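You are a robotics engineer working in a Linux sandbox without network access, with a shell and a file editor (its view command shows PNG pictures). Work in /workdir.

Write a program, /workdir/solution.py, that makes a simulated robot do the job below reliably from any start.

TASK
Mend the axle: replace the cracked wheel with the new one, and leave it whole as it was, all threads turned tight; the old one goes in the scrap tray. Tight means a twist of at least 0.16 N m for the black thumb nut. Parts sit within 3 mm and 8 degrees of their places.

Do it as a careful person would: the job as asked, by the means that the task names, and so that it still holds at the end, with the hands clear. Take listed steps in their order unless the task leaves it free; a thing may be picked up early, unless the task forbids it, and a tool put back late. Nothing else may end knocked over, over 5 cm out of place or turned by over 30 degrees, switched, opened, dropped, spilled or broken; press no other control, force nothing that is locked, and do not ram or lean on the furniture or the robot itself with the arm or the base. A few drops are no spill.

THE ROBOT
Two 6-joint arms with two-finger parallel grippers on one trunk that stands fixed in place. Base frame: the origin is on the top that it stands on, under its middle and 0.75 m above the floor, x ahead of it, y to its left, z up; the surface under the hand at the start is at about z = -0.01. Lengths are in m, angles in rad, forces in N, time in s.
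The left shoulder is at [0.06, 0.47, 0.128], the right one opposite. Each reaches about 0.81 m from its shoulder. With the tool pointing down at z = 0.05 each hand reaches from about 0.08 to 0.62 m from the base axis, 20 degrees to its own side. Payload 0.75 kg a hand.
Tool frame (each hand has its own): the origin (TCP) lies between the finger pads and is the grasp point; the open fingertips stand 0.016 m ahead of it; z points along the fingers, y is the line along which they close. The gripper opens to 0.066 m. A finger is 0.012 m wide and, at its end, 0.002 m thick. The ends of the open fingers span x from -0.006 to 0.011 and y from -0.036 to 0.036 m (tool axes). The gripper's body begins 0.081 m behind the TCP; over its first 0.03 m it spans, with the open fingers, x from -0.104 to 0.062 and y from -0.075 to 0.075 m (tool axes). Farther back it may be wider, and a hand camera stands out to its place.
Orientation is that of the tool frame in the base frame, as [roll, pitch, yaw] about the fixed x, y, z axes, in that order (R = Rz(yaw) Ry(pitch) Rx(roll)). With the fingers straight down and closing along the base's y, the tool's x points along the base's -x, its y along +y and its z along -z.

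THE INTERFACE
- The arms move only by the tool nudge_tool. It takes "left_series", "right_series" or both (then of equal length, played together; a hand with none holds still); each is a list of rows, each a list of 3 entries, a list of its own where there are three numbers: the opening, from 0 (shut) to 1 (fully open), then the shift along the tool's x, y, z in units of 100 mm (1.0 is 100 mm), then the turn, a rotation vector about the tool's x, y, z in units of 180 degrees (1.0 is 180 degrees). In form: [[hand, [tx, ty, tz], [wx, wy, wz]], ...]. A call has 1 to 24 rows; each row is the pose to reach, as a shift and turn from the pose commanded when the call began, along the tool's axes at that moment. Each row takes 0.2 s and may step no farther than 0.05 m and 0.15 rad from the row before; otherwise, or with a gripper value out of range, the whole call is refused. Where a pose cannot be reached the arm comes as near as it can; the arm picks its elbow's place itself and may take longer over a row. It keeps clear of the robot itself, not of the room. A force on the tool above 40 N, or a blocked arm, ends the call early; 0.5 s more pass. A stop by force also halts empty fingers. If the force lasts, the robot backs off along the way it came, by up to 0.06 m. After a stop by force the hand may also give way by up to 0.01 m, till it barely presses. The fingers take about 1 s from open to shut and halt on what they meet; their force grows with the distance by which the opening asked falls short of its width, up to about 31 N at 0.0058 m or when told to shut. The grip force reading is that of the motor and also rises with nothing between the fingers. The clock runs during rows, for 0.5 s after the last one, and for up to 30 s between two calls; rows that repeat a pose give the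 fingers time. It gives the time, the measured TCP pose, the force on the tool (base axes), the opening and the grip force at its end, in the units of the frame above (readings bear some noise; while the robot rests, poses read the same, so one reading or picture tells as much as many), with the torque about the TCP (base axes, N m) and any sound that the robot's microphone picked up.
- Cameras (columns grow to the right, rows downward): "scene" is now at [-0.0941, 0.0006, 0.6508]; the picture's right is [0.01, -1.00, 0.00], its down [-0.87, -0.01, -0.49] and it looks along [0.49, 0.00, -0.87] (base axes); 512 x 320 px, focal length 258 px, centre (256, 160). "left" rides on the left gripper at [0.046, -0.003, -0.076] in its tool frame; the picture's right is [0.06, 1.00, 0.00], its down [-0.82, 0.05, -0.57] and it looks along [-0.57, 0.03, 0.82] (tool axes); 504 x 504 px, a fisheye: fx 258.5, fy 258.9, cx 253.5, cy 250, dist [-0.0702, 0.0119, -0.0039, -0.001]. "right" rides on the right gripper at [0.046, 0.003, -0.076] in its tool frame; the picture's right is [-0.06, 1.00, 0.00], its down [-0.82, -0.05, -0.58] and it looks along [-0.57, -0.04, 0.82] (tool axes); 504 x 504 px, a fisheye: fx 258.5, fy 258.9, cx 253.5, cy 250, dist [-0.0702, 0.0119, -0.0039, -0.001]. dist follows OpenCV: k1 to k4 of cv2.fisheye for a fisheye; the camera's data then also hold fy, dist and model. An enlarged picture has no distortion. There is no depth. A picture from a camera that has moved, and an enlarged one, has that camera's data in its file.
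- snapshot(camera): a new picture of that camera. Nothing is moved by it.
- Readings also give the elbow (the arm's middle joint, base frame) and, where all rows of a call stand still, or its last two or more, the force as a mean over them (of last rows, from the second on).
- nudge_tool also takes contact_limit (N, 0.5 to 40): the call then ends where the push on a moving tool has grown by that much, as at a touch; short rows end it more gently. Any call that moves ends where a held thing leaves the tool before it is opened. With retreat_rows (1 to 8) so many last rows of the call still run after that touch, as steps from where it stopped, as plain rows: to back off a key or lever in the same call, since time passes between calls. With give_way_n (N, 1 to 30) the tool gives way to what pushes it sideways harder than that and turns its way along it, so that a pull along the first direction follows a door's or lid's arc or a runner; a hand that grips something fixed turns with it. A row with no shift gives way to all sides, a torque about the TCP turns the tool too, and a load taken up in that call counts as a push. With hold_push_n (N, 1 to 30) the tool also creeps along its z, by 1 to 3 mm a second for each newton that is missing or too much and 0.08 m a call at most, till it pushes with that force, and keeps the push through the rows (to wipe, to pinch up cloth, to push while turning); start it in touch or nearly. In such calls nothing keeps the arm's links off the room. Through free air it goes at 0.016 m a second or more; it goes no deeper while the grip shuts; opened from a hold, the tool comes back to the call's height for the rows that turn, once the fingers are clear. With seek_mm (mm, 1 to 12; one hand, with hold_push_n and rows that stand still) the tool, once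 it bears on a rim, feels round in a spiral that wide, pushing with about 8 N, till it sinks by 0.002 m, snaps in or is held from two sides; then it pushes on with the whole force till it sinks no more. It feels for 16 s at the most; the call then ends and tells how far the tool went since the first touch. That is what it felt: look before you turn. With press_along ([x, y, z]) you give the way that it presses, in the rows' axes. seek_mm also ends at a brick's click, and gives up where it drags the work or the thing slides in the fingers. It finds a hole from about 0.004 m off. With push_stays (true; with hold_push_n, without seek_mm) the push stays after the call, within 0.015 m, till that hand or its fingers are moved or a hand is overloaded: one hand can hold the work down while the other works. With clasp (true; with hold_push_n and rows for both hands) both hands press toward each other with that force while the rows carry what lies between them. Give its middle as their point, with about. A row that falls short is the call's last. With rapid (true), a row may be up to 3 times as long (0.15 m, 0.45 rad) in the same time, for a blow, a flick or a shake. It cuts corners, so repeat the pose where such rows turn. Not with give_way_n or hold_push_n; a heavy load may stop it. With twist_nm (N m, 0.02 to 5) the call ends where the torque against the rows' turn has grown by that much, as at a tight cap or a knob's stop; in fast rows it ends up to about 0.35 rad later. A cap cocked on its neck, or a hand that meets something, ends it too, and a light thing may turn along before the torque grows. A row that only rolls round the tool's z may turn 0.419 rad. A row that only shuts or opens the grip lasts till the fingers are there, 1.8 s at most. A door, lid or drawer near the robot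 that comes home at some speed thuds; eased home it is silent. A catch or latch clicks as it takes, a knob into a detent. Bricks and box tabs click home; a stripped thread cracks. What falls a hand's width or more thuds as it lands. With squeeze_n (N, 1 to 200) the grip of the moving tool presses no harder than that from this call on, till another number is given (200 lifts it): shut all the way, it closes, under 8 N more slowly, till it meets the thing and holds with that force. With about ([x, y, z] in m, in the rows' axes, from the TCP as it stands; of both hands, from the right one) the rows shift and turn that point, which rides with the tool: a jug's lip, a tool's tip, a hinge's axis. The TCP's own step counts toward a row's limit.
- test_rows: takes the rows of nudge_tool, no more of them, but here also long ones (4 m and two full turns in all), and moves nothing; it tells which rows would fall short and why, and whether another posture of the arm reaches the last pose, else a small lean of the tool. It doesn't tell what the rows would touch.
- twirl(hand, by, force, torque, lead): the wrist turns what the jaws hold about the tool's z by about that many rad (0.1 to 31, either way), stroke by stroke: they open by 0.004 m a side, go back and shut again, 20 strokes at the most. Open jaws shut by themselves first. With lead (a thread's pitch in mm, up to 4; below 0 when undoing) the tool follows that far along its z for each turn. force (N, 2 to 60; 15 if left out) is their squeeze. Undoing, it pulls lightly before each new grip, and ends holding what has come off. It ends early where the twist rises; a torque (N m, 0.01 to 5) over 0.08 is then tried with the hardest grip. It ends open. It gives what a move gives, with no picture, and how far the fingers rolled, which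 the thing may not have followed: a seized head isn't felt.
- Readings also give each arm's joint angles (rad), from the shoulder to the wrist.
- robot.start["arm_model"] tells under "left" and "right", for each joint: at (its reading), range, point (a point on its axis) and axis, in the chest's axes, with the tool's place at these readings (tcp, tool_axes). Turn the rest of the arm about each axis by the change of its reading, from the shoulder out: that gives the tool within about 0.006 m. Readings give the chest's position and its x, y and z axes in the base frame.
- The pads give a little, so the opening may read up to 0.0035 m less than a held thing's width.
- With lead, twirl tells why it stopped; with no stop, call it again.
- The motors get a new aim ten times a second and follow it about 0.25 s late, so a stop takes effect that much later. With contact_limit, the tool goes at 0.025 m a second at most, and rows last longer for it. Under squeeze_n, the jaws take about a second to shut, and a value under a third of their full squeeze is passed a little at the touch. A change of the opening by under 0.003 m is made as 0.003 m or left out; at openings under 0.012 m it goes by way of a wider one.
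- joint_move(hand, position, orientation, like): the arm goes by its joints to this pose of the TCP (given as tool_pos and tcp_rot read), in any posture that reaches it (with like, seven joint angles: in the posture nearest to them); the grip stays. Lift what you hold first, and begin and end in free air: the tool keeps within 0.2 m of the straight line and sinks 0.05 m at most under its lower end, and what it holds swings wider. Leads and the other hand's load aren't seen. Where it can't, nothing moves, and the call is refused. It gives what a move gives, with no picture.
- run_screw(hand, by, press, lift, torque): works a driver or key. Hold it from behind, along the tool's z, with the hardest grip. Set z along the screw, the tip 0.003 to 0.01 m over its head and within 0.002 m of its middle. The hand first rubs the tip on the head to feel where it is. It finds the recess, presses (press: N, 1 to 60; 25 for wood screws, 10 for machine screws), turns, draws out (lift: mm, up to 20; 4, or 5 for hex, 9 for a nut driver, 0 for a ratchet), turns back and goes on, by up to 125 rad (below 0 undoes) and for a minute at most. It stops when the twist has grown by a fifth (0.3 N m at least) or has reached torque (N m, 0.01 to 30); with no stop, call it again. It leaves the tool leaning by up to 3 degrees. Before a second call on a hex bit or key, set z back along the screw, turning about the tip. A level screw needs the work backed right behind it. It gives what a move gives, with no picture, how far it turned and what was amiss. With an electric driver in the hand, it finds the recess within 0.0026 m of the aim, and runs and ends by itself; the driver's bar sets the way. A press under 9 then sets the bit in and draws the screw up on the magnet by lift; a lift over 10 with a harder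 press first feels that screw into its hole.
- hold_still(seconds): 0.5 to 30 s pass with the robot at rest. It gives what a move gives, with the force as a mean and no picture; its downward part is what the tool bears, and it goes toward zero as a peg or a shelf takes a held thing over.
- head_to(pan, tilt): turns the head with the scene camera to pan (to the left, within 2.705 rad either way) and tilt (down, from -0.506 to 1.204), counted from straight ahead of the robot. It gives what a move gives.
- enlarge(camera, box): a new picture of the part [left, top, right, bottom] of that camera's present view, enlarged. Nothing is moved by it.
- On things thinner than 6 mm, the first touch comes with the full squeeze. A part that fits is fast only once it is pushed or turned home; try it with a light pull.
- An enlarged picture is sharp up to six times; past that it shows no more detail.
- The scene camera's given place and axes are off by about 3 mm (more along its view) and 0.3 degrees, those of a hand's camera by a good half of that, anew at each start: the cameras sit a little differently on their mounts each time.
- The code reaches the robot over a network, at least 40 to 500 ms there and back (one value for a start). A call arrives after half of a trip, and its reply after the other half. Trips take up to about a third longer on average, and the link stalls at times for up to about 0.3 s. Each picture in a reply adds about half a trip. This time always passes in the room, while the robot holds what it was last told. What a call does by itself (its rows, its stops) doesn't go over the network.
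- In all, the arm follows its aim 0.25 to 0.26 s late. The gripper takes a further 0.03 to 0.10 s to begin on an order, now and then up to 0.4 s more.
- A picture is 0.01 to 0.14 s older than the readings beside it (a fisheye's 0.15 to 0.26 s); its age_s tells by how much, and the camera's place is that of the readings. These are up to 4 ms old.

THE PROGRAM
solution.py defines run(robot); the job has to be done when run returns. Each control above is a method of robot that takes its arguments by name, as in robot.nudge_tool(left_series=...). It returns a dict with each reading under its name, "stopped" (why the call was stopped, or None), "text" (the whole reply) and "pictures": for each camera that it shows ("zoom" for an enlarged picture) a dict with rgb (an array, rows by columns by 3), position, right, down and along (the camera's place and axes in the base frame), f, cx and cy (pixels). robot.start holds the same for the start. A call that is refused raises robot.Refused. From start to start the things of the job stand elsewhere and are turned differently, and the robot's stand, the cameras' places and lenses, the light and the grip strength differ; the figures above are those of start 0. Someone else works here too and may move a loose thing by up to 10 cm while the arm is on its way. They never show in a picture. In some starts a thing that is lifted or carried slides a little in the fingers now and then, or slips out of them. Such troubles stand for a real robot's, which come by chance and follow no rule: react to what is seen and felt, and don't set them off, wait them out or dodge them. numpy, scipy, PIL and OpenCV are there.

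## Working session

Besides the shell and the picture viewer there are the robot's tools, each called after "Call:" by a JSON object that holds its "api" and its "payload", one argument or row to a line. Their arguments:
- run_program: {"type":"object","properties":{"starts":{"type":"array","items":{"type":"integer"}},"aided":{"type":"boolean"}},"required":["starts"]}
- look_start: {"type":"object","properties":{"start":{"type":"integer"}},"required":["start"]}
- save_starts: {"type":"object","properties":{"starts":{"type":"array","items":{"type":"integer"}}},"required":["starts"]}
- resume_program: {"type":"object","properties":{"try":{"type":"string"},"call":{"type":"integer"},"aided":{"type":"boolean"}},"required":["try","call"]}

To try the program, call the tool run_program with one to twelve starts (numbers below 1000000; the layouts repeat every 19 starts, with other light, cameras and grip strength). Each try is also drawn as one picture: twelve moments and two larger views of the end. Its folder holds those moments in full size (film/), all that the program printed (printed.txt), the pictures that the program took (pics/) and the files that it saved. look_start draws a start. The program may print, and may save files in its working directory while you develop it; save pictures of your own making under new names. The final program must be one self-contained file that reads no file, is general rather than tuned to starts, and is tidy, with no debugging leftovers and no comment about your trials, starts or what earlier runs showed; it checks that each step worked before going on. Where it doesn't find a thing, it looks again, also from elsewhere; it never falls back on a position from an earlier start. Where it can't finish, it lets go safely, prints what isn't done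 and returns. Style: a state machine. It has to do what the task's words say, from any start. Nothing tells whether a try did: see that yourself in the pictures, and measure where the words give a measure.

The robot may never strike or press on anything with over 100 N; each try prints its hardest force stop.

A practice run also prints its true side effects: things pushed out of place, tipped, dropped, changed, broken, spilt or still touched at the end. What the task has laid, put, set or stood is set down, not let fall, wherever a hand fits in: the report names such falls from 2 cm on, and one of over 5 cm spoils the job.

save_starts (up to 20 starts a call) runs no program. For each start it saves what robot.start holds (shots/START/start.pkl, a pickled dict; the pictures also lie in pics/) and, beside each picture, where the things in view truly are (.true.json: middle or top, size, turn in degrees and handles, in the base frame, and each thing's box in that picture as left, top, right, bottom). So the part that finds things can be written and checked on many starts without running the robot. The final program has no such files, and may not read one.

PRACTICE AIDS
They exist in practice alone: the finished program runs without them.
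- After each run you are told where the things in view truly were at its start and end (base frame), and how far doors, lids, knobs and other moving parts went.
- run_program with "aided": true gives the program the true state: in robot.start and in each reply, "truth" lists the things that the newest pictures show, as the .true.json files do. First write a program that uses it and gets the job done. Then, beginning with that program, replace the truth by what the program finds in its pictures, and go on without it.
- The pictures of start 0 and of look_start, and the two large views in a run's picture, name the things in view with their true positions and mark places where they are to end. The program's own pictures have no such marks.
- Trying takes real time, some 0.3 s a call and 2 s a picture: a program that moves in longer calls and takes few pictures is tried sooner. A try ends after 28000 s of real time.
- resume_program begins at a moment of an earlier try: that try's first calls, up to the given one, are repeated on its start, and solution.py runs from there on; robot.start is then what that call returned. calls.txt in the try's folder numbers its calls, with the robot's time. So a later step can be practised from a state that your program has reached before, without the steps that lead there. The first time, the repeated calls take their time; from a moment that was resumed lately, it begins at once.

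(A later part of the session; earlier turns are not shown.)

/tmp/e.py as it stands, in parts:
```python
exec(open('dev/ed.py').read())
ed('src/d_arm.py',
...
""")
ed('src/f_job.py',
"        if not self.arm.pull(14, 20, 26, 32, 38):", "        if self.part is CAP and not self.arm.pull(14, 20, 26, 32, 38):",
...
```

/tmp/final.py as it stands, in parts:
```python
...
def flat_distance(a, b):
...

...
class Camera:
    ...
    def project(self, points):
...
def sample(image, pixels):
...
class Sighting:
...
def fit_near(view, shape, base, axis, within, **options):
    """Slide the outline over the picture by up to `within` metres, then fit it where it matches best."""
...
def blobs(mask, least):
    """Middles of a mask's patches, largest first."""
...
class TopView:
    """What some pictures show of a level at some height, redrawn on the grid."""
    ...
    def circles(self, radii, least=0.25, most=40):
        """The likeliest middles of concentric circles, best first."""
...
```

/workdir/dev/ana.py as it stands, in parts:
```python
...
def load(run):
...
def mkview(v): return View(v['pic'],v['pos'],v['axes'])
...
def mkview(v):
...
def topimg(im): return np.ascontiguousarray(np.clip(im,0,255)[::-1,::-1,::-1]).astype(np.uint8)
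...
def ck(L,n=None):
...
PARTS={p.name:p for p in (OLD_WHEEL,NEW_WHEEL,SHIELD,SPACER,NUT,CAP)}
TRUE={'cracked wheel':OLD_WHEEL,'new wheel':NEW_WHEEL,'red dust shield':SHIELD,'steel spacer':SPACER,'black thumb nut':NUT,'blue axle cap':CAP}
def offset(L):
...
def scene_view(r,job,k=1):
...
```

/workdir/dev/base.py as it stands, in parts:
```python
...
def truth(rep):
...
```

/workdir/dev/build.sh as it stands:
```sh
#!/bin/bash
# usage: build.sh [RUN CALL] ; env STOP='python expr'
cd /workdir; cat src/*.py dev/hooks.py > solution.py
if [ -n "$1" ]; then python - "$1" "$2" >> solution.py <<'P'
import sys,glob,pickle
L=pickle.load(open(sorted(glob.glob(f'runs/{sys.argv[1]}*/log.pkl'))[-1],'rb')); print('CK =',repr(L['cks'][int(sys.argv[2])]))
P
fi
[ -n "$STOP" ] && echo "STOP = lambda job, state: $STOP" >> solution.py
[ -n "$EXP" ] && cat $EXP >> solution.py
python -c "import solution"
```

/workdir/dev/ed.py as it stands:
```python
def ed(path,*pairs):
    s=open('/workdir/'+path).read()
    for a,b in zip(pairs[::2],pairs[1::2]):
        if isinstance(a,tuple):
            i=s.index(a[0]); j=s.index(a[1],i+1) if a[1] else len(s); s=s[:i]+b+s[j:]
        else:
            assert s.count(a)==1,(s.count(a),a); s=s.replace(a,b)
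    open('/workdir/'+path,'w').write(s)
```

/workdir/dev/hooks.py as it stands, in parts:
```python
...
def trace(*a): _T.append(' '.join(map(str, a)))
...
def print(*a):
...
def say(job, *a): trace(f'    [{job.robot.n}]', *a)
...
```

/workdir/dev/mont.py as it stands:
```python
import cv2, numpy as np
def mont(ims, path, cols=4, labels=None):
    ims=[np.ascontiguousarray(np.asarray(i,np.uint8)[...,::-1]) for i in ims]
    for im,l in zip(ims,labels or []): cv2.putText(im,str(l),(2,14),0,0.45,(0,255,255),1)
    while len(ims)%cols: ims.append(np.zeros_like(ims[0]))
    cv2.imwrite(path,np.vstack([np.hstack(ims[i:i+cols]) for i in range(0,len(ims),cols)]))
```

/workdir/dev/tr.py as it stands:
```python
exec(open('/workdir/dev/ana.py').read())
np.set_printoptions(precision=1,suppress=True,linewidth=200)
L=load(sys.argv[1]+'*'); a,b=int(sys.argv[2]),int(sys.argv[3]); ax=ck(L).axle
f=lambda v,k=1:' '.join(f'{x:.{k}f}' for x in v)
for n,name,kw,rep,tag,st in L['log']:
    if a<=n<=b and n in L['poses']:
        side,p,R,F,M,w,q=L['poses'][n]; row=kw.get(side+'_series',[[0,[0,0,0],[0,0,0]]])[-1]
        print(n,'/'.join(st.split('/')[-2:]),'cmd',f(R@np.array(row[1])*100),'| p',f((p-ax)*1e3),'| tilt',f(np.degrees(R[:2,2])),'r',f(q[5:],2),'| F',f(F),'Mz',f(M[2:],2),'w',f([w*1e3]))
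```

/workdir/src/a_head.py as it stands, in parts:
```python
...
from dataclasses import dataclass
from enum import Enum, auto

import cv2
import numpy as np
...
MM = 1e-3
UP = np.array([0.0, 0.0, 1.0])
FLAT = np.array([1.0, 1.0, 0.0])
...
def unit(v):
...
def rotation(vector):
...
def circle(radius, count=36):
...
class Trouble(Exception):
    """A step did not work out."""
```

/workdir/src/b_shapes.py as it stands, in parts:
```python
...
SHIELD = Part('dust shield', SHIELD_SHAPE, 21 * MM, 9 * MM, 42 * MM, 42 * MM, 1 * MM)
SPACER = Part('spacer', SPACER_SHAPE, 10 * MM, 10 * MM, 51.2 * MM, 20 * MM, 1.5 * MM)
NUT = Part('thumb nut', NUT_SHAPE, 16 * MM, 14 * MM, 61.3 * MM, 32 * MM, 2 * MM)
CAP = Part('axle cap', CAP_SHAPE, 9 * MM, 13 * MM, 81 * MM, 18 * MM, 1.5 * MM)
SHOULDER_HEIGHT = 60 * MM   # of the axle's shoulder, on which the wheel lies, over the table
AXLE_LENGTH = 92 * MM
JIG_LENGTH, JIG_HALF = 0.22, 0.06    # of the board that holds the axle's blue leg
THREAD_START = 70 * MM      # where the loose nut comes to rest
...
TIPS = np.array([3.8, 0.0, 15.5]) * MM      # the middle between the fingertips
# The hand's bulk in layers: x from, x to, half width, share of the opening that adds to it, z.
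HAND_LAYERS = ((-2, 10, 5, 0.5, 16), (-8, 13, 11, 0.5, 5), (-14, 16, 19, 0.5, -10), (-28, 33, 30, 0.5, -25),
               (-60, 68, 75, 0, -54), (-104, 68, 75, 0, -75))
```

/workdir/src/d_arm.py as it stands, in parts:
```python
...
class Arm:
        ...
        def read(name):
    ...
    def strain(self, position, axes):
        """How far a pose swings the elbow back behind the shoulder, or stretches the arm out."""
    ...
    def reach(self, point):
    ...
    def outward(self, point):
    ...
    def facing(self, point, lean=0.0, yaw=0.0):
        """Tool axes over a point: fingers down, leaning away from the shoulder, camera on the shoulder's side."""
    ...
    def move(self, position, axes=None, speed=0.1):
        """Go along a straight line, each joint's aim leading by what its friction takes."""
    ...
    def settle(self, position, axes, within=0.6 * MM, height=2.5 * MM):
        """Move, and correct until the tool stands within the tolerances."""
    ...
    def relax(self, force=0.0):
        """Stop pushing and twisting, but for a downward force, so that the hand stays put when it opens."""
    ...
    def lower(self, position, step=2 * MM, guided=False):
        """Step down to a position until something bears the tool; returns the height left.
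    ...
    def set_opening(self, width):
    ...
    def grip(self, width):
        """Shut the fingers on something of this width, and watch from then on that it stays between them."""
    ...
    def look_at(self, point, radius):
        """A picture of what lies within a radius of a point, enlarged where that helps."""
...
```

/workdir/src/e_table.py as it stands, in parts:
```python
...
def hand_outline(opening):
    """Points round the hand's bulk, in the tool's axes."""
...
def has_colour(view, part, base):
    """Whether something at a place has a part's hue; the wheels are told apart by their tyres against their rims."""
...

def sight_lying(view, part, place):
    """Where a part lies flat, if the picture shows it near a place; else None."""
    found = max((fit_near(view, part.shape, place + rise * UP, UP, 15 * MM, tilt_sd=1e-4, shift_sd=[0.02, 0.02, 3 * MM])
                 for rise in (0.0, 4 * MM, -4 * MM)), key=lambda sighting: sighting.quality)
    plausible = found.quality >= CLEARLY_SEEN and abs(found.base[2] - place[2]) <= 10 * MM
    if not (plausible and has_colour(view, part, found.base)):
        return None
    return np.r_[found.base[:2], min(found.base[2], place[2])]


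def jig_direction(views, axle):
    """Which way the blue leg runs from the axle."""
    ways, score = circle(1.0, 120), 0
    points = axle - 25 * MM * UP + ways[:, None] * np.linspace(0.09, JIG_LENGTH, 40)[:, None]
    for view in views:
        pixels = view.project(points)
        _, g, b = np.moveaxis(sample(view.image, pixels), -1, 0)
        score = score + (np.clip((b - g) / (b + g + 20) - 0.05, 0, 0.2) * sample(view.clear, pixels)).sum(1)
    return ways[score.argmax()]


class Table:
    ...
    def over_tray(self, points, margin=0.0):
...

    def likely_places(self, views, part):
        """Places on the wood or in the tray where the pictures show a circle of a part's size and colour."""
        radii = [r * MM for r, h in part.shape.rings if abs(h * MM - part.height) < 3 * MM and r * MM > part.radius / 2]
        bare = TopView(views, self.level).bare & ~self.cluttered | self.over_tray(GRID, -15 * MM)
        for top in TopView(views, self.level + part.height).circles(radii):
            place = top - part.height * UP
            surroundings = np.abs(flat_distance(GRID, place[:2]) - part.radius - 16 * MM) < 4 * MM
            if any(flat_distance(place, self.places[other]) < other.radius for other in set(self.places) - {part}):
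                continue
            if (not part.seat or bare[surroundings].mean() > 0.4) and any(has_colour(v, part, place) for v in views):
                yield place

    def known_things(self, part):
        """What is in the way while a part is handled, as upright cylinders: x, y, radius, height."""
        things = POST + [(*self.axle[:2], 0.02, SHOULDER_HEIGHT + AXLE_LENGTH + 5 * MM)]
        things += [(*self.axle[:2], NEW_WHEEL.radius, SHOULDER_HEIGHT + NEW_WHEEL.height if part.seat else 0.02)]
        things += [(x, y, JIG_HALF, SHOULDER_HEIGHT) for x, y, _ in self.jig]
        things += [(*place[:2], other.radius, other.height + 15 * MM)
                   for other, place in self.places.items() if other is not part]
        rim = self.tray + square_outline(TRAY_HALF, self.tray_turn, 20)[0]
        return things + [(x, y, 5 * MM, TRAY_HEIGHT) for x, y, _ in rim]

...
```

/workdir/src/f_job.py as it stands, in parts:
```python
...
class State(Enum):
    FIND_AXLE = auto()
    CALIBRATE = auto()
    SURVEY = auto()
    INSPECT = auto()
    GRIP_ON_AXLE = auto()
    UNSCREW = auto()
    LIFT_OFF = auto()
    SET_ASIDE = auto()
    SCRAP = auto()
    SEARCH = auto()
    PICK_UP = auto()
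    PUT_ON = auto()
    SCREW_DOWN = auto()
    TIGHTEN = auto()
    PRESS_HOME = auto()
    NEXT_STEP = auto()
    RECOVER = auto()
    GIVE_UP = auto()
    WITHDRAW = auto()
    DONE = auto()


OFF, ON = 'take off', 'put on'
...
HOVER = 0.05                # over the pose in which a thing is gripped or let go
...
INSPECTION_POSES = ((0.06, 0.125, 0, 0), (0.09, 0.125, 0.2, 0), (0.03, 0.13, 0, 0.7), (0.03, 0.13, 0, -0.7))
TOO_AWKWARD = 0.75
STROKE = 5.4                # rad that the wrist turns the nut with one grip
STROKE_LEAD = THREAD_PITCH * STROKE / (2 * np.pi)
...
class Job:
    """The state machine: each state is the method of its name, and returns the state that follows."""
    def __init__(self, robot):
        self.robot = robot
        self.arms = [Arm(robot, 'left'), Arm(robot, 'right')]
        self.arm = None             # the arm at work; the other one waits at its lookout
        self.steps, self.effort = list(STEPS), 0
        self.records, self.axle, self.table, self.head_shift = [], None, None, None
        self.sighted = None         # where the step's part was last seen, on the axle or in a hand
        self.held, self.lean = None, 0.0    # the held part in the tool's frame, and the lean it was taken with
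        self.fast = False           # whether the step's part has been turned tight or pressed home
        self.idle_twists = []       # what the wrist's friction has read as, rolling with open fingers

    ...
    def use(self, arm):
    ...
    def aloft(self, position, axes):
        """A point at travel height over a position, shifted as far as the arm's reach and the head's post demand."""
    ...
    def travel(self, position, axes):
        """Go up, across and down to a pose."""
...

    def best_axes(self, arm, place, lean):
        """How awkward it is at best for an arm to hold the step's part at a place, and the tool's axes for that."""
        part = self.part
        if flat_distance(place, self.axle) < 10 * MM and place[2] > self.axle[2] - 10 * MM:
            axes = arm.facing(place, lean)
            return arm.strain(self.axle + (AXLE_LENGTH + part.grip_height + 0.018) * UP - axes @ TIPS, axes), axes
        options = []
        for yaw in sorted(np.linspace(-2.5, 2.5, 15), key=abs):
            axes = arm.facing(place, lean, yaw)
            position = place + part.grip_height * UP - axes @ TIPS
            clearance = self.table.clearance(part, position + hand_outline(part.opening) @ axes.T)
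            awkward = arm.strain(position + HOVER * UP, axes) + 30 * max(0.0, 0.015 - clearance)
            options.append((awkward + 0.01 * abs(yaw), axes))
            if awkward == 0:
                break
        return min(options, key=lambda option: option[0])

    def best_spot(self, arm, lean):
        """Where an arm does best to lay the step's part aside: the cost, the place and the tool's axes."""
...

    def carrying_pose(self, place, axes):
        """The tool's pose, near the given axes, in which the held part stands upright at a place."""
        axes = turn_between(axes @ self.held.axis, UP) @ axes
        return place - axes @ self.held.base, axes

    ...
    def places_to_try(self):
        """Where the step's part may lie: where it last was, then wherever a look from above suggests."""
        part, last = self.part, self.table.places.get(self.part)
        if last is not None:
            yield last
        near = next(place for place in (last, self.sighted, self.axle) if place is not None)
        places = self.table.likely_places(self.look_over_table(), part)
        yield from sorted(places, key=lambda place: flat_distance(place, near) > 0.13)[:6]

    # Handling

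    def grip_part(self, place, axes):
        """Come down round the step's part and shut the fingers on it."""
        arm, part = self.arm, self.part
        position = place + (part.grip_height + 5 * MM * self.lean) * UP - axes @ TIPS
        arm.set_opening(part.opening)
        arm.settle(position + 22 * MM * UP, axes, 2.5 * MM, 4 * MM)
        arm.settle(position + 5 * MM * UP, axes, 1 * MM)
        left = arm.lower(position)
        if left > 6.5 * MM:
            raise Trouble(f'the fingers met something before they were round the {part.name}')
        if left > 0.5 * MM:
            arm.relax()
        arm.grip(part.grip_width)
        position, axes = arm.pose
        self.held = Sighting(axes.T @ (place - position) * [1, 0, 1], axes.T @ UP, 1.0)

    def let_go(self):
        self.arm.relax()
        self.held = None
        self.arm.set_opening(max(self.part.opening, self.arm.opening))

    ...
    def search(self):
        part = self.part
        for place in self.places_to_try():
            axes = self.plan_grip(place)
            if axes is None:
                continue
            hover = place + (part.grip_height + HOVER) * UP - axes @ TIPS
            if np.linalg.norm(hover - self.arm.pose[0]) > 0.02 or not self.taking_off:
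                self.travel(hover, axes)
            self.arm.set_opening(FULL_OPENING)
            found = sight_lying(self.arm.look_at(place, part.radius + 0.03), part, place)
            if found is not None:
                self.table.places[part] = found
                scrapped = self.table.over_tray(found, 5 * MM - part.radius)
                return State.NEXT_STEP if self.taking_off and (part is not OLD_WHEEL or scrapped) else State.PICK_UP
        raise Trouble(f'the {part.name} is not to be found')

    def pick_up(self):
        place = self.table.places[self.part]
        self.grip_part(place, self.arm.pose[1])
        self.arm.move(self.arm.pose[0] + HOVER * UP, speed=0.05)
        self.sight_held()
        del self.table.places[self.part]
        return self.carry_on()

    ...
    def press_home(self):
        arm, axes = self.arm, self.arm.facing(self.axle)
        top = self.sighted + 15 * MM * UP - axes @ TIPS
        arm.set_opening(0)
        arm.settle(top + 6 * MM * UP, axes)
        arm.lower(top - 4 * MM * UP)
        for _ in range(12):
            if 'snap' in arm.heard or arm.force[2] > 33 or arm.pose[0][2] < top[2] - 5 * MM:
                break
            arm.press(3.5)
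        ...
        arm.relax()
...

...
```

```bash
cd /workdir && python - <<'E'
exec(open('dev/ed.py').read())
ed('src/b_shapes.py','''(-60, 68, 75, 0, -54), (-104, 68, 75, 0, -75))''','''(-60, 68, 75, 0, -54), (-104, 68, 75, 0, -75), (-45, 45, 45, 0, -200))''',
'''# The hand's bulk in''','''PADS = np.array([3.8, 0.0, 9.5]) * MM       # the middle between their pads
# The hand's bulk in''')
ed('src/e_table.py',('def sight_lying','def jig_direction'),'''def middle_height(part, axis):
    """How high a part's middle is when it lies with its axis upright or level."""
    return part.height / 2 if axis[2] else part.radius


def sight_lying(view, part, place):
    """How a part lies, if the picture shows it near a place: the point under its middle, and its axis; else None."""
    def fit(axis, rise=0.0):
        base = place + (rise + middle_height(part, axis)) * UP - part.height / 2 * axis
        found = fit_near(view, part.shape, base, axis, 15 * MM, shift_sd=[0.02, 0.02, 3 * MM],
                         tilt_sd=1e-4 if axis[2] else 0.1)
        under = found.base + part.height / 2 * found.axis - middle_height(part, axis) * UP
        plausible = abs(under[2] - place[2]) < 10 * MM and abs(found.axis[2] - axis[2]) < 0.2
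        return Sighting(np.r_[under[:2], min(under[2], place[2])], axis if axis[2] else unit(found.axis * FLAT),
                        found.quality * (plausible and has_colour(view, part, under)))

    fits = [fit(UP, rise) for rise in (0.0, 4 * MM, -4 * MM)]
    if part in (SPACER, NUT, CAP) and max(found.quality for found in fits) < 1.7:
        fits += [fit(axis) for axis in [*circle(1.0, 16), *[-UP] * (part is CAP)]]
    best = max(fits, key=lambda found: found.quality)
    return best if best.quality > CLEARLY_SEEN else None


''')
ed('src/f_job.py','''    PICK_UP = auto()
''','''    TURN_UP = auto()
    PICK_UP = auto()
''','''        self.held, self.lean = None, 0.0    #''','''        self.lying_axis = UP        # which way it pointed when last seen lying
        self.held, self.lean = None, 0.0    #''',
'''    def best_axes(self, arm, place, lean):''','''    def awkwardness(self, arm, position, axes):
        """How much an arm is strained, or its hand crowded, in coming down to a pose over the table."""
        clearance = self.table.clearance(self.part, position + hand_outline(self.part.opening) @ axes.T)
        return arm.strain(position + HOVER * UP, axes) + 30 * max(0.0, 0.015 - clearance)

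    def best_axes(self, arm, place, lean):''',
'''            position = place + part.grip_height * UP - axes @ TIPS
            clearance = self.table.clearance(part, position + hand_outline(part.opening) @ axes.T)
            awkward = arm.strain(position + HOVER * UP, axes) + 30 * max(0.0, 0.015 - clearance)
''','''            awkward = self.awkwardness(arm, place + part.grip_height * UP - axes @ TIPS, axes)
''','''    def carrying_pose(self, place, axes):''','''    def plan_turn(self, middle):
        """Choose the arm for tipping a toppled part up; returns the tool's axes on the way, before and after."""
        pivots = circle(1.0, 4) if self.lying_axis[2] else [np.cross(self.lying_axis, UP)]
        options = []
        for arm, pivot, side, leans in product(self.arms, pivots, (1, -1), TIPPING_LEANS):
            upright = np.c_[np.cross(UP, side * pivot), side * pivot, -UP]
            ends = [rotation(lean * pivot) @ upright for lean in leans]
            awkward = sum(self.awkwardness(arm, middle - axes @ PADS, axes) for axes in ends)
            backward = upright[:, 0] @ arm.outward(middle)
            if awkward < TOO_AWKWARD and backward < 0.6:
                options.append((awkward + 0.1 * backward - np.ptp(leans), arm, upright, *ends))
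        if not options:
            raise Trouble(f'there is no room to set the {self.part.name} upright')
        _, arm, *axes = min(options, key=lambda option: option[0])
        self.use(arm)
        return axes

    def carrying_pose(self, place, axes):''',
('    def grip_part(self','    def let_go'),'''    def grip_at(self, position, axes):
        """Come down round the step's part and shut the fingers on it."""
        arm, part = self.arm, self.part
        arm.set_opening(part.opening)
        arm.settle(position + 22 * MM * UP, axes, 2.5 * MM, 4 * MM)
        arm.settle(position + 5 * MM * UP, axes, 1 * MM)
        left = arm.lower(position)
        if left > 6.5 * MM:
            raise Trouble(f'the fingers met something before they were round the {part.name}')
        if left > 0.5 * MM:
            arm.relax()
        arm.grip(part.grip_width)

    def grip_part(self, place, axes):
        """Take hold of the step's part where it stands upright."""
        self.grip_at(place + (self.part.grip_height + 5 * MM * self.lean) * UP - axes @ TIPS, axes)
        position, axes = self.arm.pose
        self.held = Sighting(axes.T @ (place - position) * [1, 0, 1], axes.T @ UP, 1.0)

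''','''                self.table.places[part] = found
                scrapped = self.table.over_tray(found, 5 * MM - part.radius)
''','''                self.table.places[part], self.lying_axis = found.base, found.axis
                if found.axis[2] < 1:
                    return State.TURN_UP
                scrapped = self.table.over_tray(found.base, 5 * MM - part.radius)
''','''    def pick_up(self):''','''    def turn_up(self):
        """Tip a toppled part toward upright: take it with the hand leaning one way, and leave it leaning the other."""
        middle = self.table.places[self.part] + middle_height(self.part, self.lying_axis) * UP
        upright, before, after = self.plan_turn(middle)
        self.travel(middle + HOVER * UP - upright @ PADS, upright)
        self.grip_at(middle - before @ PADS, before)
        for axes in (before, after):
            self.arm.move(middle + 18 * MM * UP - axes @ PADS, axes, speed=0.05)
        self.arm.lower(middle - 8 * MM * UP - after @ PADS)
        self.let_go()
        for axes in (after, upright):
            self.arm.move(middle + HOVER * UP - axes @ PADS, axes, speed=0.05)
        return State.SEARCH

    def pick_up(self):''','''TOO_AWKWARD = 0.75
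''','''TIPPING_LEANS = ((-0.6, 0.6), (-0.3, 0.6), (-0.6, 0.3), (0.0, 0.6), (-0.6, 0.0))    # before and after
TOO_AWKWARD = 0.75
''')
ed('src/a_head.py','''from enum import Enum, auto
''','''from enum import Enum, auto
from itertools import product
''')
import pickle
L=pickle.load(open('runs/041_start56823/log.pkl','rb')); print(max(L['cks']), L['views'][-1]['truth'].get('steel spacer'))
E
grep -n "tilt" dev/events.py | cut -c1-250
cat > dev/exp_topple.py <<'E'

# ---- experiment: leave parts toppled, and see that they are found and set upright
_NAMES = {SPACER: 'steel spacer', NUT: 'black thumb nut', CAP: 'blue axle cap', SHIELD: 'red dust shield'}
_rng = np.random.default_rng(SEED)
def _true(j):
    t = j.robot.truth.get(_NAMES[j.part], {})
    return {k: v for k, v in t.items() if k in ('centre',) or 'tilt' in k or 'yaw' in k or 'turn' in k or 'lean' in k}
def _drop(j):
    arm = j.arm
    _, spot, axes = j.best_spot(arm, 0.0)
    up = arm.facing(spot, 0, _rng.choice([-1.2, -0.6, 0, 0.6, 1.2]))
    for k in range(20):
        lean = up @ rotation([0, -0.75, 0])
        if j.awkwardness(arm, spot + 0.03 * UP, lean) < 0.3: break
        up = arm.facing(spot, 0, _rng.uniform(-2, 2))
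    j.travel(spot + 0.06 * UP - up @ TIPS, up)
    arm.move(spot + _rng.uniform(0.025, 0.05) * UP - lean @ TIPS, lean)
    j.let_go(); arm.move(spot + 0.07 * UP - up @ TIPS, up)
    j.sighted = spot
    j.steps[0] = (OFF, j.part); j.effort = 0
    return State.SEARCH
Job.put_on = _drop
_load = load_job
def load_job(data, robot):
    j = _load(data, robot); j.steps = [(OFF, CAP)] + [(ON, p) for p in PLAN]; j.lying_axis = UP; j.effort = 0
    return j
CK = (CK[0], 'NEXT_STEP', CK[2])
Job.inspect = lambda j: State.SEARCH if j.effort < 7 else State.NEXT_STEP
_sl = sight_lying
def sight_lying(view, part, place):
    r = _sl(view, part, place); j = sys._getframe(1).f_locals['self']
    say(j, 'lying', r and (r.base * 1e3, r.axis * 10, round(r.quality, 2)), _true(j)); return r
E
(echo "SEED=1; PLAN=[CAP,SPACER,NUT,CAP,SPACER,NUT,CAP,CAP]"; cat dev/exp_topple.py) > /tmp/e.py; EXP=/tmp/e.py dev/build.sh 041 239
```

```text
239 {'name': 'steel spacer', 'centre': [0.501, -0.388, -0.003], 'size': [0.02, 0.02, 0.01], 'yaw': -148.0, 'tilt': 0, 'foot_top_z': [-0.008, 0.002]}
11:            if t.get('tilt',0)>12 and k in TRUE: out.append(f'tilt {k} {t["tilt"]} {n}')
```

Call:
{"api": "resume_program", "payload": {
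  "try": "041_start56823",
  "call": 239,
  "aided": true
}}

```text
start 56823: the program ran to its end; ended at 1701 s after 596 calls; force stops 0; side effects: none; picture: runs/046_start56823/film.png
truly, at the start (base frame, m): new wheel middle [0.255, 0.277, 0.013], turned -38.0 degrees; red dust shield middle [0.28, -0.003, 0.099], turned -92.0 degrees; black thumb nut middle [0.28, -0.003, 0.121], turned -92.0 degrees; blue axle cap middle [0.28, -0.003, 0.141], turned -92.0 degrees; cracked wheel middle [0.28, -0.003, 0.073], turned -92.0 degrees; scrap tray top [0.297, -0.301, -0.004], turned -70.0 degrees; scrap tray middle [0.297, -0.301, 0.008], turned -70.0 degrees; wheel leaflet middle [0.618, 0.074, 0.125], turned -78.0 degrees
truly, at the end (base frame, m): new wheel middle [0.255, 0.277, 0.013], turned -38.0 degrees; red dust shield middle [0.28, -0.003, 0.099], turned -95.0 degrees; steel spacer middle [0.48, -0.367, -0.003], turned 68.0 degrees; black thumb nut middle [0.116, -0.129, -0.001], turned 153.0 degrees; blue axle cap middle [0.07, 0.153, 0.0], turned -100.0 degrees; cracked wheel middle [0.28, -0.003, 0.073], turned -92.0 degrees; scrap tray top [0.297, -0.301, -0.004], turned -70.0 degrees; scrap tray middle [0.297, -0.301, 0.008], turned -70.0 degrees; wheel leaflet middle [0.63, 0.076, 0.125], turned -81.0 degrees
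[436] TURN_UP: the fingers met something before they were round the axle cap
[541] TURN_UP: the fingers met something before they were round the axle cap
[563] TURN_UP: the fingers met something before they were round the axle cap
[691] SEARCH: the thumb nut is not to be found
[768] TURN_UP: the fingers met something before they were round the axle cap
[791] TURN_UP: the fingers met something before they were round the axle cap
[809] TURN_UP: the fingers met something before they were round the axle cap
[827] TURN_UP: the fingers met something before they were round the axle cap
[830] END 835 1700.4 steps left 0
```

```bash
cd /workdir && cat > dev/topple.sh <<'E'
grep -h -E "lying|TURN_UP|PUT_ON|!!" runs/$1/trace.txt | sed -E "s/array|np.float64|'centre': |[(){}']//g; s/ +/ /g; s/t=[0-9]+ //" | cut -c1-125
E
bash dev/topple.sh 046_start56823; python dev/tr.py 046_start56823 422 437 | cut -c1-130
```

```text
 [245] lying [100.9, 152.6, -2.4], [ -0., -0., -10.], 0.88 [0.114, 0.147, 0.0], yaw: -103.0, tilt: 0
[245] TURN_UP axle cap
 [274] lying None [0.091, 0.147, 0.0], yaw: -66.0, tilt: 180
 [294] lying [ 77.9, 153.8, -1.5], [ -0., -0., -10.], 0.89 [0.091, 0.147, 0.0], yaw: -66.0, tilt: 180
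[294] TURN_UP axle cap
 [324] lying [ 69.3, 152.6, -2.5], [10. , 0.3, -0. ], 0.58 [0.083, 0.147, 0.001], yaw: -87.0, tilt: 90
[324] TURN_UP axle cap
 [357] lying [ 62.1, 153.9, -2.5], [ -0., -0., -10.], 0.87 [0.075, 0.147, 0.0], yaw: -90.0, tilt: 0
[357] TURN_UP axle cap
 [394] lying [ 63.8, 157.6, -2.9], [10., -0., 0.], 0.56 [0.077, 0.151, 0.001], yaw: -90.0, tilt: 86
[394] TURN_UP axle cap
 [427] lying [ 57.2, 160.3, -2.9], [ -0., -0., -10.], 0.88 [0.07, 0.153, 0.0], yaw: -100.0, tilt: 0
[427] TURN_UP axle cap
!! TURN_UP: the fingers met something before they were round the axle cap
 [446] lying [ 489. , -379.9, 1.9], [ 0., 0., 10.], 0.96 [0.501, -0.388, -0.003], yaw: -148.0, tilt: 0
[454] PUT_ON spacer
 [481] lying [ 484.1, -372.6, -1.5], [ 0., 0., 10.], 0.96 [0.496, -0.381, -0.003], yaw: -44.0, tilt: 0
 [486] lying [ 100.6, -150.3, -3.3], [ 0., 0., 10.], 0.71 [0.114, -0.147, -0.001], yaw: 73.0, tilt: 0
[496] PUT_ON thumb nut
 [524] lying [ 91.6, -147.4, -3. ], [ 0., 0., 10.], 0.71 [0.105, -0.144, -0.001], yaw: -178.0, tilt: 0
 [530] lying [ 57.3, 160.4, -2.9], [ -0., -0., -10.], 0.84 [0.07, 0.153, 0.0], yaw: -100.0, tilt: 0
[530] TURN_UP axle cap
!! TURN_UP: the fingers met something before they were round the axle cap
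 [549] lying [ 57.2, 160.4, -2.9], [ -0., -0., -10.], 0.84 [0.07, 0.153, 0.0], yaw: -100.0, tilt: 0
[549] TURN_UP axle cap
!! TURN_UP: the fingers met something before they were round the axle cap
 [573] lying [ 484.2, -372.5, -1.5], [ 0., 0., 10.], 0.96 [0.496, -0.381, -0.003], yaw: -44.0, tilt: 0
[584] PUT_ON spacer
 [611] lying [ 470.7, -362.5, -1.5], [ 0.4, -10. , -0. ], 0.73 [0.487, -0.369, 0.002], yaw: 0.0, tilt: 90
[611] TURN_UP spacer
 [643] lying [ 468.9, -359.8, -1.5], [ 0., 0., 10.], 0.96 [0.48, -0.367, -0.003], yaw: 68.0, tilt: 180
 [648] lying [ 91.5, -147.2, -3.5], [ 0., 0., 10.], 0.68 [0.105, -0.144, -0.001], yaw: -178.0, tilt: 0
[658] PUT_ON thumb nut
 [685] lying None [0.126, -0.118, 0.008], yaw: 145.0, tilt: 90
 [691] lying None [0.126, -0.118, 0.008], yaw: 145.0, tilt: 90
!! SEARCH: the thumb nut is not to be found
 [715] lying [ 111.9, -121.3, -3.5], [ 5.6, 8.3, -0. ], 0.86 [0.126, -0.118, 0.008], yaw: 145.0, tilt: 90
[715] TURN_UP thumb nut
 [747] lying [ 102.4, -132.3, -3.5], [ 0., 0., 10.], 0.72 [0.116, -0.129, -0.001], yaw: 153.0, tilt: 0
 [753] lying [ 57.5, 160.4, -2.9], [ -0., -0., -10.], 0.85 [0.07, 0.153, 0.0], yaw: -100.0, tilt: 0
[753] TURN_UP axle cap
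!! TURN_UP: the fingers met something before they were round the axle cap
 [776] lying [ 57.2, 160.1, -2.9], [ -0., -0., -10.], 0.86 [0.07, 0.153, 0.0], yaw: -100.0, tilt: 0
[776] TURN_UP axle cap
!! TURN_UP: the fingers met something before they were round the axle cap
 [799] lying [ 57.2, 160.3, -2.9], [ -0., -0., -10.], 0.88 [0.07, 0.153, 0.0], yaw: -100.0, tilt: 0
[799] TURN_UP axle cap
!! TURN_UP: the fingers met something before they were round the axle cap
 [817] lying [ 57.3, 160.4, -2.9], [ -0., -0., -10.], 0.86 [0.07, 0.153, 0.0], yaw: -100.0, tilt: 0
[817] TURN_UP axle cap
!! TURN_UP: the fingers met something before they were round the axle cap
!! END 835 1700.4 steps left 0
422 turn_up/move cmd 12.8 -3.3 2.0 | p -202.0 159.5 6.5 | tilt 0.2 -0.1 r -1.62 | F 0.2 -6.3 -1.9 Mz 0.04 w 33.8
423 travel/move cmd -6.9 -7.5 123.8 | p -200.6 160.2 125.6 | tilt 0.3 0.3 r -1.62 | F -0.2 0.9 -4.0 Mz 0.08 w 33.8
424 travel/move cmd 5.2 3.8 -1.5 | p -198.2 155.2 128.6 | tilt -0.1 -0.8 r -0.05 | F 0.1 2.9 -0.8 Mz -0.03 w 33.8
425 travel/move cmd 6.9 12.6 -130.3 | p -199.8 157.3 4.5 | tilt -0.1 0.2 r -0.05 | F 0.1 -0.2 2.2 Mz 0.03 w 33.8
426 search/set_opening cmd 0.0 0.0 0.0 | p -199.8 157.0 4.1 | tilt -0.1 0.2 r -0.04 | F 0.3 -1.0 2.4 Mz 0.07 w 65.8
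428 travel/move cmd -6.9 -6.5 131.5 | p -198.6 157.4 124.0 | tilt -0.1 0.6 r -0.04 | F -0.4 -0.9 -2.1 Mz 0.06 w 65.8
429 travel/move cmd 7.2 12.8 -3.5 | p -209.9 161.0 126.3 | tilt -0.0 -0.3 r -1.60 | F 0.1 -5.5 1.0 Mz 0.01 w 65.8
430 travel/move cmd 8.4 7.2 -128.6 | p -211.2 163.4 4.0 | tilt -0.1 -0.0 r -1.60 | F -1.0 -1.2 2.3 Mz 0.01 w 65.8
431 grip_at/set_opening cmd 0.0 0.0 0.0 | p -211.2 164.1 2.9 | tilt -0.1 0.4 r -1.60 | F -0.5 -0.6 1.5 Mz 0.02 w 33.8
432 settle/move cmd 13.5 4.0 -34.2 | p -214.6 163.0 -27.9 | tilt 32.2 0.4 r -0.87 | F 2.4 4.7 0.3 Mz -0.05 w 33.8
433 settle/move cmd 3.0 4.8 -20.1 | p -216.3 162.9 -42.4 | tilt 32.3 0.1 r -0.83 | F -1.6 0.6 10.1 Mz 0.05 w 33.4
434 settle/correct cmd 2.0 -0.4 1.4 | p -216.2 162.9 -42.3 | tilt 32.5 -0.1 r -0.82 | F -1.9 2.6 6.4 Mz 0.06 w 33.4
435 settle/correct cmd 2.0 -0.4 1.4 | p -214.5 162.0 -42.3 | tilt 33.1 -0.3 r -0.83 | F -0.2 0.7 2.3 Mz 0.00 w 33.8
436 lower/correct cmd 0.7 0.2 -1.6 | p -213.9 161.8 -42.5 | tilt 33.2 -0.3 r -0.83 | F -2.8 1.3 5.6 Mz -0.01 w 33.5
437 let_go/relax cmd -4.4 -3.3 4.1 | p -213.9 161.8 -42.5 | tilt 33.3 -0.3 r -0.83 | F 0.0 0.6 1.2 Mz 0.05 w 33.5
```

```bash
cd /workdir && python - <<'E'
exec(open('dev/ana.py').read())
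L=load('046_start56823')
V=[v for v in L['views'] if v['n'] in (245,274,294,324,394,611,685,691)]
mont([cv2.resize(v['pic']['rgb'],(300,300)) for v in V],'view/a.png',cols=4,labels=[v['n'] for v in V])
last=None
for n,name,kw,rep,tag,stack in L['log']:
    for t in rep.get('truth') or []:
        if 'leaflet' in t['name']:
            if t['centre']!=last: print(n,tag,stack,t['centre'],'prev seen',globals().get('ps'))
            last=t['centre']; ps=n
for n in list(range(456,461))+list(range(586,591))+list(range(616,636,3)):
    side,p,R,F=L['poses'][n][:4]; print(n,side,p*1e3,R[:,2],F)
E
```

```text
240 SEARCH axle cap search/plan_grip/use/go_to_lookout/travel/move [0.618, 0.074, 0.125] prev seen None
689 SEARCH thumb nut search/travel/move [0.624, 0.075, 0.125] prev seen 688
690 SEARCH thumb nut search/set_opening [0.63, 0.077, 0.125] prev seen 689
692 RECOVER thumb nut recover/let_go/relax [0.63, 0.076, 0.125] prev seen 691
456 right [ 490.92 -376.37  186.93] [ 0.01  0.   -1.  ] [ 3.9  1.3 -0.9]
457 right [ 489.32 -376.51   74.07] [ 0.01  0.   -1.  ] [ 0.9 -0.1  2.2]
458 right [ 493.1  -387.29   40.37] [-0.29  0.61 -0.74] [-6.6  1.3  1.4]
459 right [ 493.1  -387.29   40.37] [-0.29  0.61 -0.74] [-2.3 -0.1  0.4]
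460 right [ 493.1  -387.29   40.37] [-0.29  0.61 -0.74] [-2.9  0.   0. ]
586 right [ 490.13 -374.26  184.47] [ 0. -0. -1.] [ 0.5  2.  -1.8]
587 right [ 490.81 -375.77   75.13] [ 0.  0. -1.] [-0.2  0.5  2. ]
588 right [ 488.46 -387.92   57.64] [ 0.11  0.67 -0.74] [ 1.3 -0.5  1.7]
589 right [ 486.54 -387.88   57.53] [ 0.1   0.67 -0.74] [-3.2  0.  -0.3]
590 right [ 487.46 -388.24   57.32] [ 0.11  0.67 -0.74] [-1.1  0.2 -0.4]
616 right [ 470.24 -364.76   39.46] [-0.02  0.56 -0.83] [1.6 0.2 1.9]
619 right [ 470.92 -365.21   22.73] [-0.02  0.56 -0.83] [ 1.  -0.1  3. ]
622 right [ 470.1  -364.47   19.4 ] [-0.02  0.57 -0.82] [-5.8 -1.7  8.2]
625 right [ 470.8  -366.49   34.58] [-0.02  0.56 -0.83] [-1.7 -0.9 -3.7]
628 right [ 471.13 -353.08   29.33] [ 0.02 -0.56 -0.83] [-2.  -1.3  1.3]
631 right [ 471.71 -353.25   25.89] [ 0.02 -0.56 -0.83] [-0.2  0.1  1.9]
634 right [ 471.1  -353.42   21.37] [ 0.02 -0.56 -0.83] [1.8 0.7 1.7]
```

View /workdir/view/a.png

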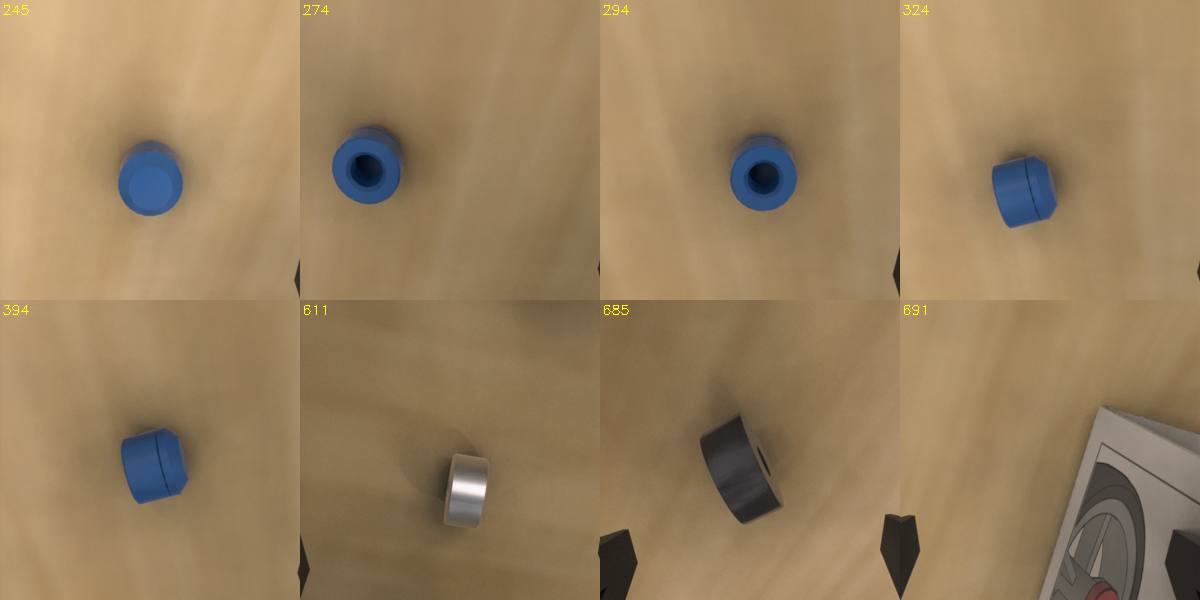

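```bash
cd /workdir && cat > /tmp/t1.py <<'E'
exec(open('dev/ana.py').read())
import time
L=load('046_start56823'); job=ck(L)
def allfits(view,part,place):
    out=[]
    for axis in [UP,*circle(1.0,16)]:
        base = place + middle_height(part, axis) * UP - part.height / 2 * axis
        f = fit_near(view, part.shape, base, axis, 15 * MM, shift_sd=[0.02, 0.02, 3 * MM], tilt_sd=1e-4 if axis[2] else 0.1)
        out.append(int(f.quality*100))
    return out
for n,part,pl in ((245,CAP,(101,153)),(294,CAP,(78,154)),(324,CAP,(69,153)),(394,CAP,(64,158)),(611,SPACER,(470,-362)),(715,NUT,(112,-121)),(747,NUT,(102,-132))):
    v=[v for v in L['views'] if v['n']==n][0]; t=time.time()
    print(n,part.name,allfits(mkview(v),part,np.r_[pl,0]*MM),round(time.time()-t,1))
V=[mkview(v) for v in L['views'] if 695<v['n']<715 and v['pic'].get('model')=='fisheye']
import os; k=len(glob.glob('runs/046_start56823/pics/*scene.png'))
V.append(scene_view('046_start56823',job,0))
print(len(V),k)
bare=TopView(V,job.table.level).bare
im=np.dstack([bare*255,job.table.bare*255,job.table.cluttered*255]); cv2.imwrite('view/a.png',cv2.resize(topimg(im),None,fx=1.6,fy=1.6,interpolation=0))
E
python /tmp/t1.py
```

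```text
245 axle cap [80, 32, 33, 30, 34, 28, 29, 31, 29, 32, 34, 37, 36, 36, 37, 31, 34] 0.8
294 axle cap [70, 25, 26, 26, 27, 28, 29, 25, 25, 27, 26, 36, 34, 35, 34, 34, 27] 0.9
324 axle cap [30, 66, 29, 25, 33, 32, 25, 24, 24, 47, 25, 29, 37, 31, 26, 27, 29] 0.9
394 axle cap [27, 58, 24, 20, 31, 34, 24, 24, 26, 47, 24, 24, 32, 33, 27, 20, 27] 0.9
611 spacer [26, 28, 24, 27, 22, 69, 24, 23, 21, 28, 22, 29, 28, 72, 31, 24, 21] 0.9
715 thumb nut [12, 18, 19, 34, 81, 14, 15, 19, 18, 17, 13, 35, 83, 16, 17, 22, 19] 1.0
747 thumb nut [77, 18, 17, 19, 20, 20, 19, 17, 19, 27, 25, 20, 21, 23, 32, 16, 17] 1.0
7 6
```

View /workdir/view/a.png

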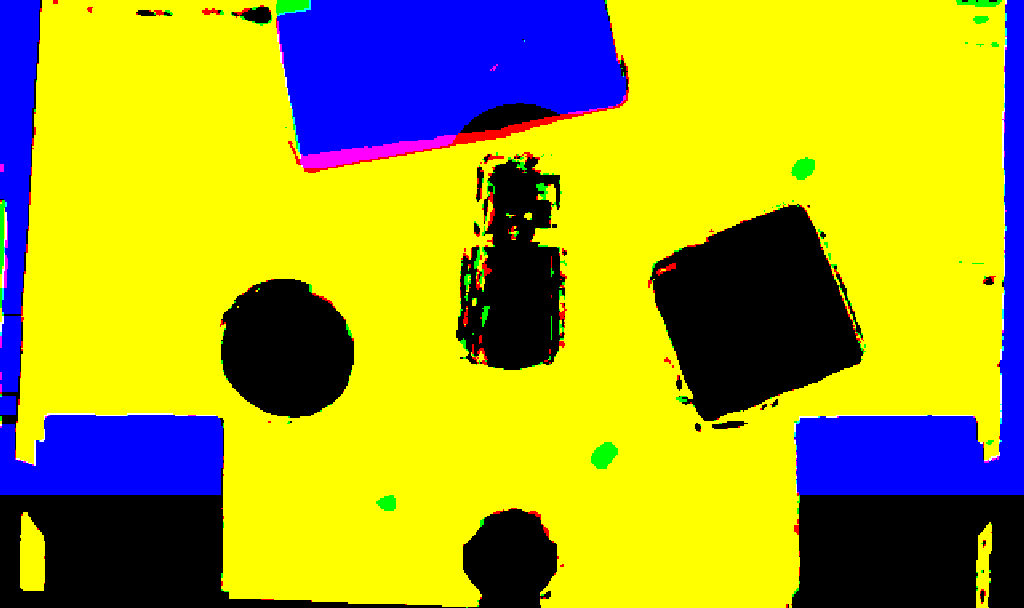

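```bash
cd /workdir && python - <<'E'
exec(open('dev/ed.py').read())
ed('src/b_shapes.py','''PADS = np.array([3.8, 0.0, 9.5]) * MM       #''','''PADS = np.array([3.8, 0.0, 10.5]) * MM      #''')
ed('src/e_table.py',('def middle_height','def jig_direction'),'''def shows_bore(view, top):
    """Whether the cap's upper face is dark in its middle."""
    middle, rim = (sample(view.image, view.project(top + circle(radius))).mean() for radius in (2 * MM, 7 * MM))
    return middle < 0.6 * rim


def sight_lying(view, part, place):
    """How a part lies, if the picture shows it near a place: the point under its middle, and its axis; else None."""
    def fit(axis, rise=0.0, **options):
        middle = (part.height / 2 if axis[2] else part.radius) * UP
        found = fit_near(view, part.shape, place + rise * UP + middle - part.height / 2 * axis, axis, 15 * MM,
                         shift_sd=[0.02, 0.02, 3 * MM], **options)
        under = found.base + part.height / 2 * found.axis - middle
        plausible = abs(under[2] - place[2]) < 10 * MM and abs(found.axis[2] - axis[2]) < 0.2
        return Sighting(np.r_[under[:2], min(under[2], place[2])], axis if axis[2] else unit(found.axis * FLAT),
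                        found.quality * (plausible and has_colour(view, part, under)))

    fits = [fit(UP, rise, tilt_sd=1e-4) for rise in (0.0, 4 * MM, -4 * MM)]
    if part in (SPACER, NUT, CAP) and max(found.quality for found in fits) < 0.6:
        fits += [fit(axis, tilt_sd=0.2, reaches=(12, 10, 8, 6, 4, 3, 2, 2)) for axis in circle(1.0, 24)]
    best = max(fits, key=lambda found: found.quality)
    if part is CAP and best.axis[2] and shows_bore(view, best.base + CAP_LENGTH * UP):
        best.axis = -UP
    return best if best.quality > CLEARLY_SEEN else None


''',('    def likely_places','    def known_things'),'''    def likely_places(self, views, part):
        """Places with a part's colour where the wood is no longer bare, or where a circle of its size shows."""
        radii = [r * MM for r, h in part.shape.rings if abs(h * MM - part.height) < 3 * MM and r * MM > part.radius / 2]
        bare = TopView(views, self.level).bare
        covered = cv2.morphologyEx((self.bare & ~bare).astype(np.uint8), cv2.MORPH_OPEN, np.ones((3, 3)))
        middles = [CORNER + patch[::-1] * CELL for patch in blobs(covered, 15) if part.seat]
        middles += [top[:2] for top in TopView(views, self.level + part.height).circles(radii)]
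        free, taken = bare & ~self.cluttered | self.over_tray(GRID, -15 * MM), []
        for place in (np.r_[middle, self.level] for middle in middles):
            others = taken + [(self.places[other], other.radius) for other in set(self.places) - {part}]
            if any(flat_distance(place, other) < radius for other, radius in others):
                continue
            surroundings = np.abs(flat_distance(GRID, place[:2]) - part.radius - 16 * MM) < 4 * MM
            if (not part.seat or free[surroundings].mean() > 0.4) and any(has_colour(v, part, place) for v in views):
                taken.append((place, 8 * MM))
                yield place

''')
ed('src/b_shapes.py','''AXLE_LENGTH = 92 * MM
''','''AXLE_LENGTH, CAP_LENGTH = 92 * MM, 15 * MM
''')
ed('src/f_job.py','''self.sighted + 15 * MM * UP - axes @ TIPS''','''self.sighted + CAP_LENGTH * UP - axes @ TIPS''',
'''middle_height(self.part, self.lying_axis) * UP''','''self.part.radius * UP''',
'''then wherever a look from above suggests."""''','''then wherever it shows from a safe height."""''',
'''        yield from sorted(places, key=lambda place: flat_distance(place, near) > 0.13)[:6]
''','''        for place in sorted(places, key=lambda place: flat_distance(place, near) > 0.13)[:6]:
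            arm = self.use(min(self.arms, key=lambda arm: arm.reach(place)))
            axes = arm.facing(place)
            self.travel(self.aloft(place, axes), axes)
            arm.set_opening(FULL_OPENING)
            found = sight_lying(arm.look_at(place, part.radius + 0.03), part, place)
            if found is not None:
                yield np.r_[found.base[:2], place[2]]
''')
E
sed -i 's/rotation(\[0, -0.75, 0\])/rotation([0, -0.85, 0])/; s/_rng.uniform(0.025, 0.05)/_rng.uniform(0.035, 0.05)/' dev/exp_topple.py
(echo "SEED=2; PLAN=[CAP,SPACER,NUT,CAP,SPACER,NUT,CAP,SPACER,CAP]"; cat dev/exp_topple.py) > /tmp/e.py; EXP=/tmp/e.py dev/build.sh 041 239
cat > dev/topple.py <<'E'
import sys,re,glob
for f in sorted(glob.glob(f'runs/{sys.argv[1]}*/trace.txt')):
    out=f[5:-10]
    for l in open(f):
        if m:=re.search(r'PUT_ON (.*)',l): out+='\n  '+m[1].split()[-1]+':'
        elif '!!' in l: out+=' '+l.strip()[:50]
        elif 'TURN_UP' in l: out+=' TURN'
        elif 'lying' in l:
            n=re.search(r'\[(\d+)\]',l)[1]; t=re.search(r"'tilt': (\d+)",l); t=t and t[1]
            if 'None' in l: out+=f' {n}(-/{t})'; continue
            a=re.findall(r'array\(\[(.*?)\]\)',l)[1].split(','); q=re.search(r'\((\d\.\d+)\)\)',l)[1]
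            out+=f" {n}({'U' if float(a[2])>5 else 'D' if float(a[2])<-5 else 'S'}{q[1:]}/{t})"
    print(out)
E
```

```text
(no output)
```

Call:
{"api": "resume_program", "payload": {
  "try": "041_start56823",
  "call": 239,
  "aided": true
}}

```text
start 56823: the program ran to its end; ended at 2721 s after 1215 calls; force stops 0; side effects: none; picture: runs/047_start56823/film.png
truly, at the start (base frame, m): new wheel middle [0.255, 0.277, 0.013], turned -38.0 degrees; red dust shield middle [0.28, -0.003, 0.099], turned -92.0 degrees; black thumb nut middle [0.28, -0.003, 0.121], turned -92.0 degrees; blue axle cap middle [0.28, -0.003, 0.141], turned -92.0 degrees; cracked wheel middle [0.28, -0.003, 0.073], turned -92.0 degrees; scrap tray top [0.297, -0.301, -0.004], turned -70.0 degrees; scrap tray middle [0.297, -0.301, 0.008], turned -70.0 degrees; wheel leaflet middle [0.618, 0.074, 0.125], turned -78.0 degrees
truly, at the end (base frame, m): new wheel middle [0.255, 0.277, 0.013], turned -38.0 degrees; red dust shield middle [0.28, -0.003, 0.099], turned -95.0 degrees; steel spacer middle [0.473, -0.369, -0.003], turned 93.0 degrees; black thumb nut middle [0.166, -0.138, -0.001], turned 86.0 degrees; blue axle cap middle [0.103, 0.246, 0.002], turned 75.0 degrees; cracked wheel middle [0.28, -0.003, 0.073], turned -92.0 degrees; scrap tray top [0.297, -0.301, -0.004], turned -70.0 degrees; scrap tray middle [0.297, -0.301, 0.008], turned -70.0 degrees; wheel leaflet middle [0.618, 0.074, 0.125], turned -78.0 degrees
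[623] TURN_UP: the fingers closed to 0 mm instead of 18 mm
[1276] TURN_UP: row 1 steps farther than a row can; nothing moved
[1395] SEARCH: the axle cap is not to be found
[1421] SEARCH: the axle cap is not to be found
[1447] SEARCH: the axle cap is not to be found
[1450] END 1453 2720.9 steps left 0
```

```bash
cd /workdir && python dev/topple.py 047
```

```text
047_start56823 245(U.8/0)
  cap: 280(S.56/86) 284(S.8/86) TURN 319(S.82/90) TURN 352(S.79/86) TURN 386(S.82/86) TURN 422(U.81/0) 428(U.96/0)
  spacer: 463(U.93/49) 467(U.92/49) 473(U.74/0)
  nut: 508(S.8/0) 512(S.71/0) TURN 542(-/0) 561(U.68/0) 565(U.73/0) 571(U.86/0)
  cap: 606(D.62/0) 610(D.73/0) TURN !! TURN_UP: the fingers closed to 0 mm instead of  630(-/0) 650(D.61/0) 654(D.71/0) TURN 686(D.71/0) TURN 714(D.75/0) TURN 747(D.71/0) TURN 783(S.69/0) TURN 815(U.88/0) 821(U.93/49)
  spacer: 857(U.92/180) 861(U.96/180) 867(U.72/180)
  nut: 903(U.68/0) 907(U.73/0) 913(U.79/0)
  cap: 951(S.6/86) 955(S.82/86) TURN 990(-/180) 1009(D.54/180) 1013(D.72/180) TURN 1046(D.71/180) TURN 1073(D.73/180) TURN 1100(D.71/180) TURN 1133(D.71/180) TURN 1165(D.7/180) TURN 1200(D.71/180) TURN 1232(D.7/180) TURN 1265(D.71/180) TURN !! TURN_UP: row 1 steps farther than a row can; no 1295(U.97/180)
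  spacer: 1332(S.73/90) 1336(S.79/90) TURN 1370(U.96/0) 1376(-/134) 1395(-/134) !! SEARCH: the axle cap is not to be found 1402(-/134) 1421(-/134) !! SEARCH: the axle cap is not to be found 1428(-/134) 1447(-/134) !! SEARCH: the axle cap is not to be found !! END 1453 2720.9 steps left 0
```

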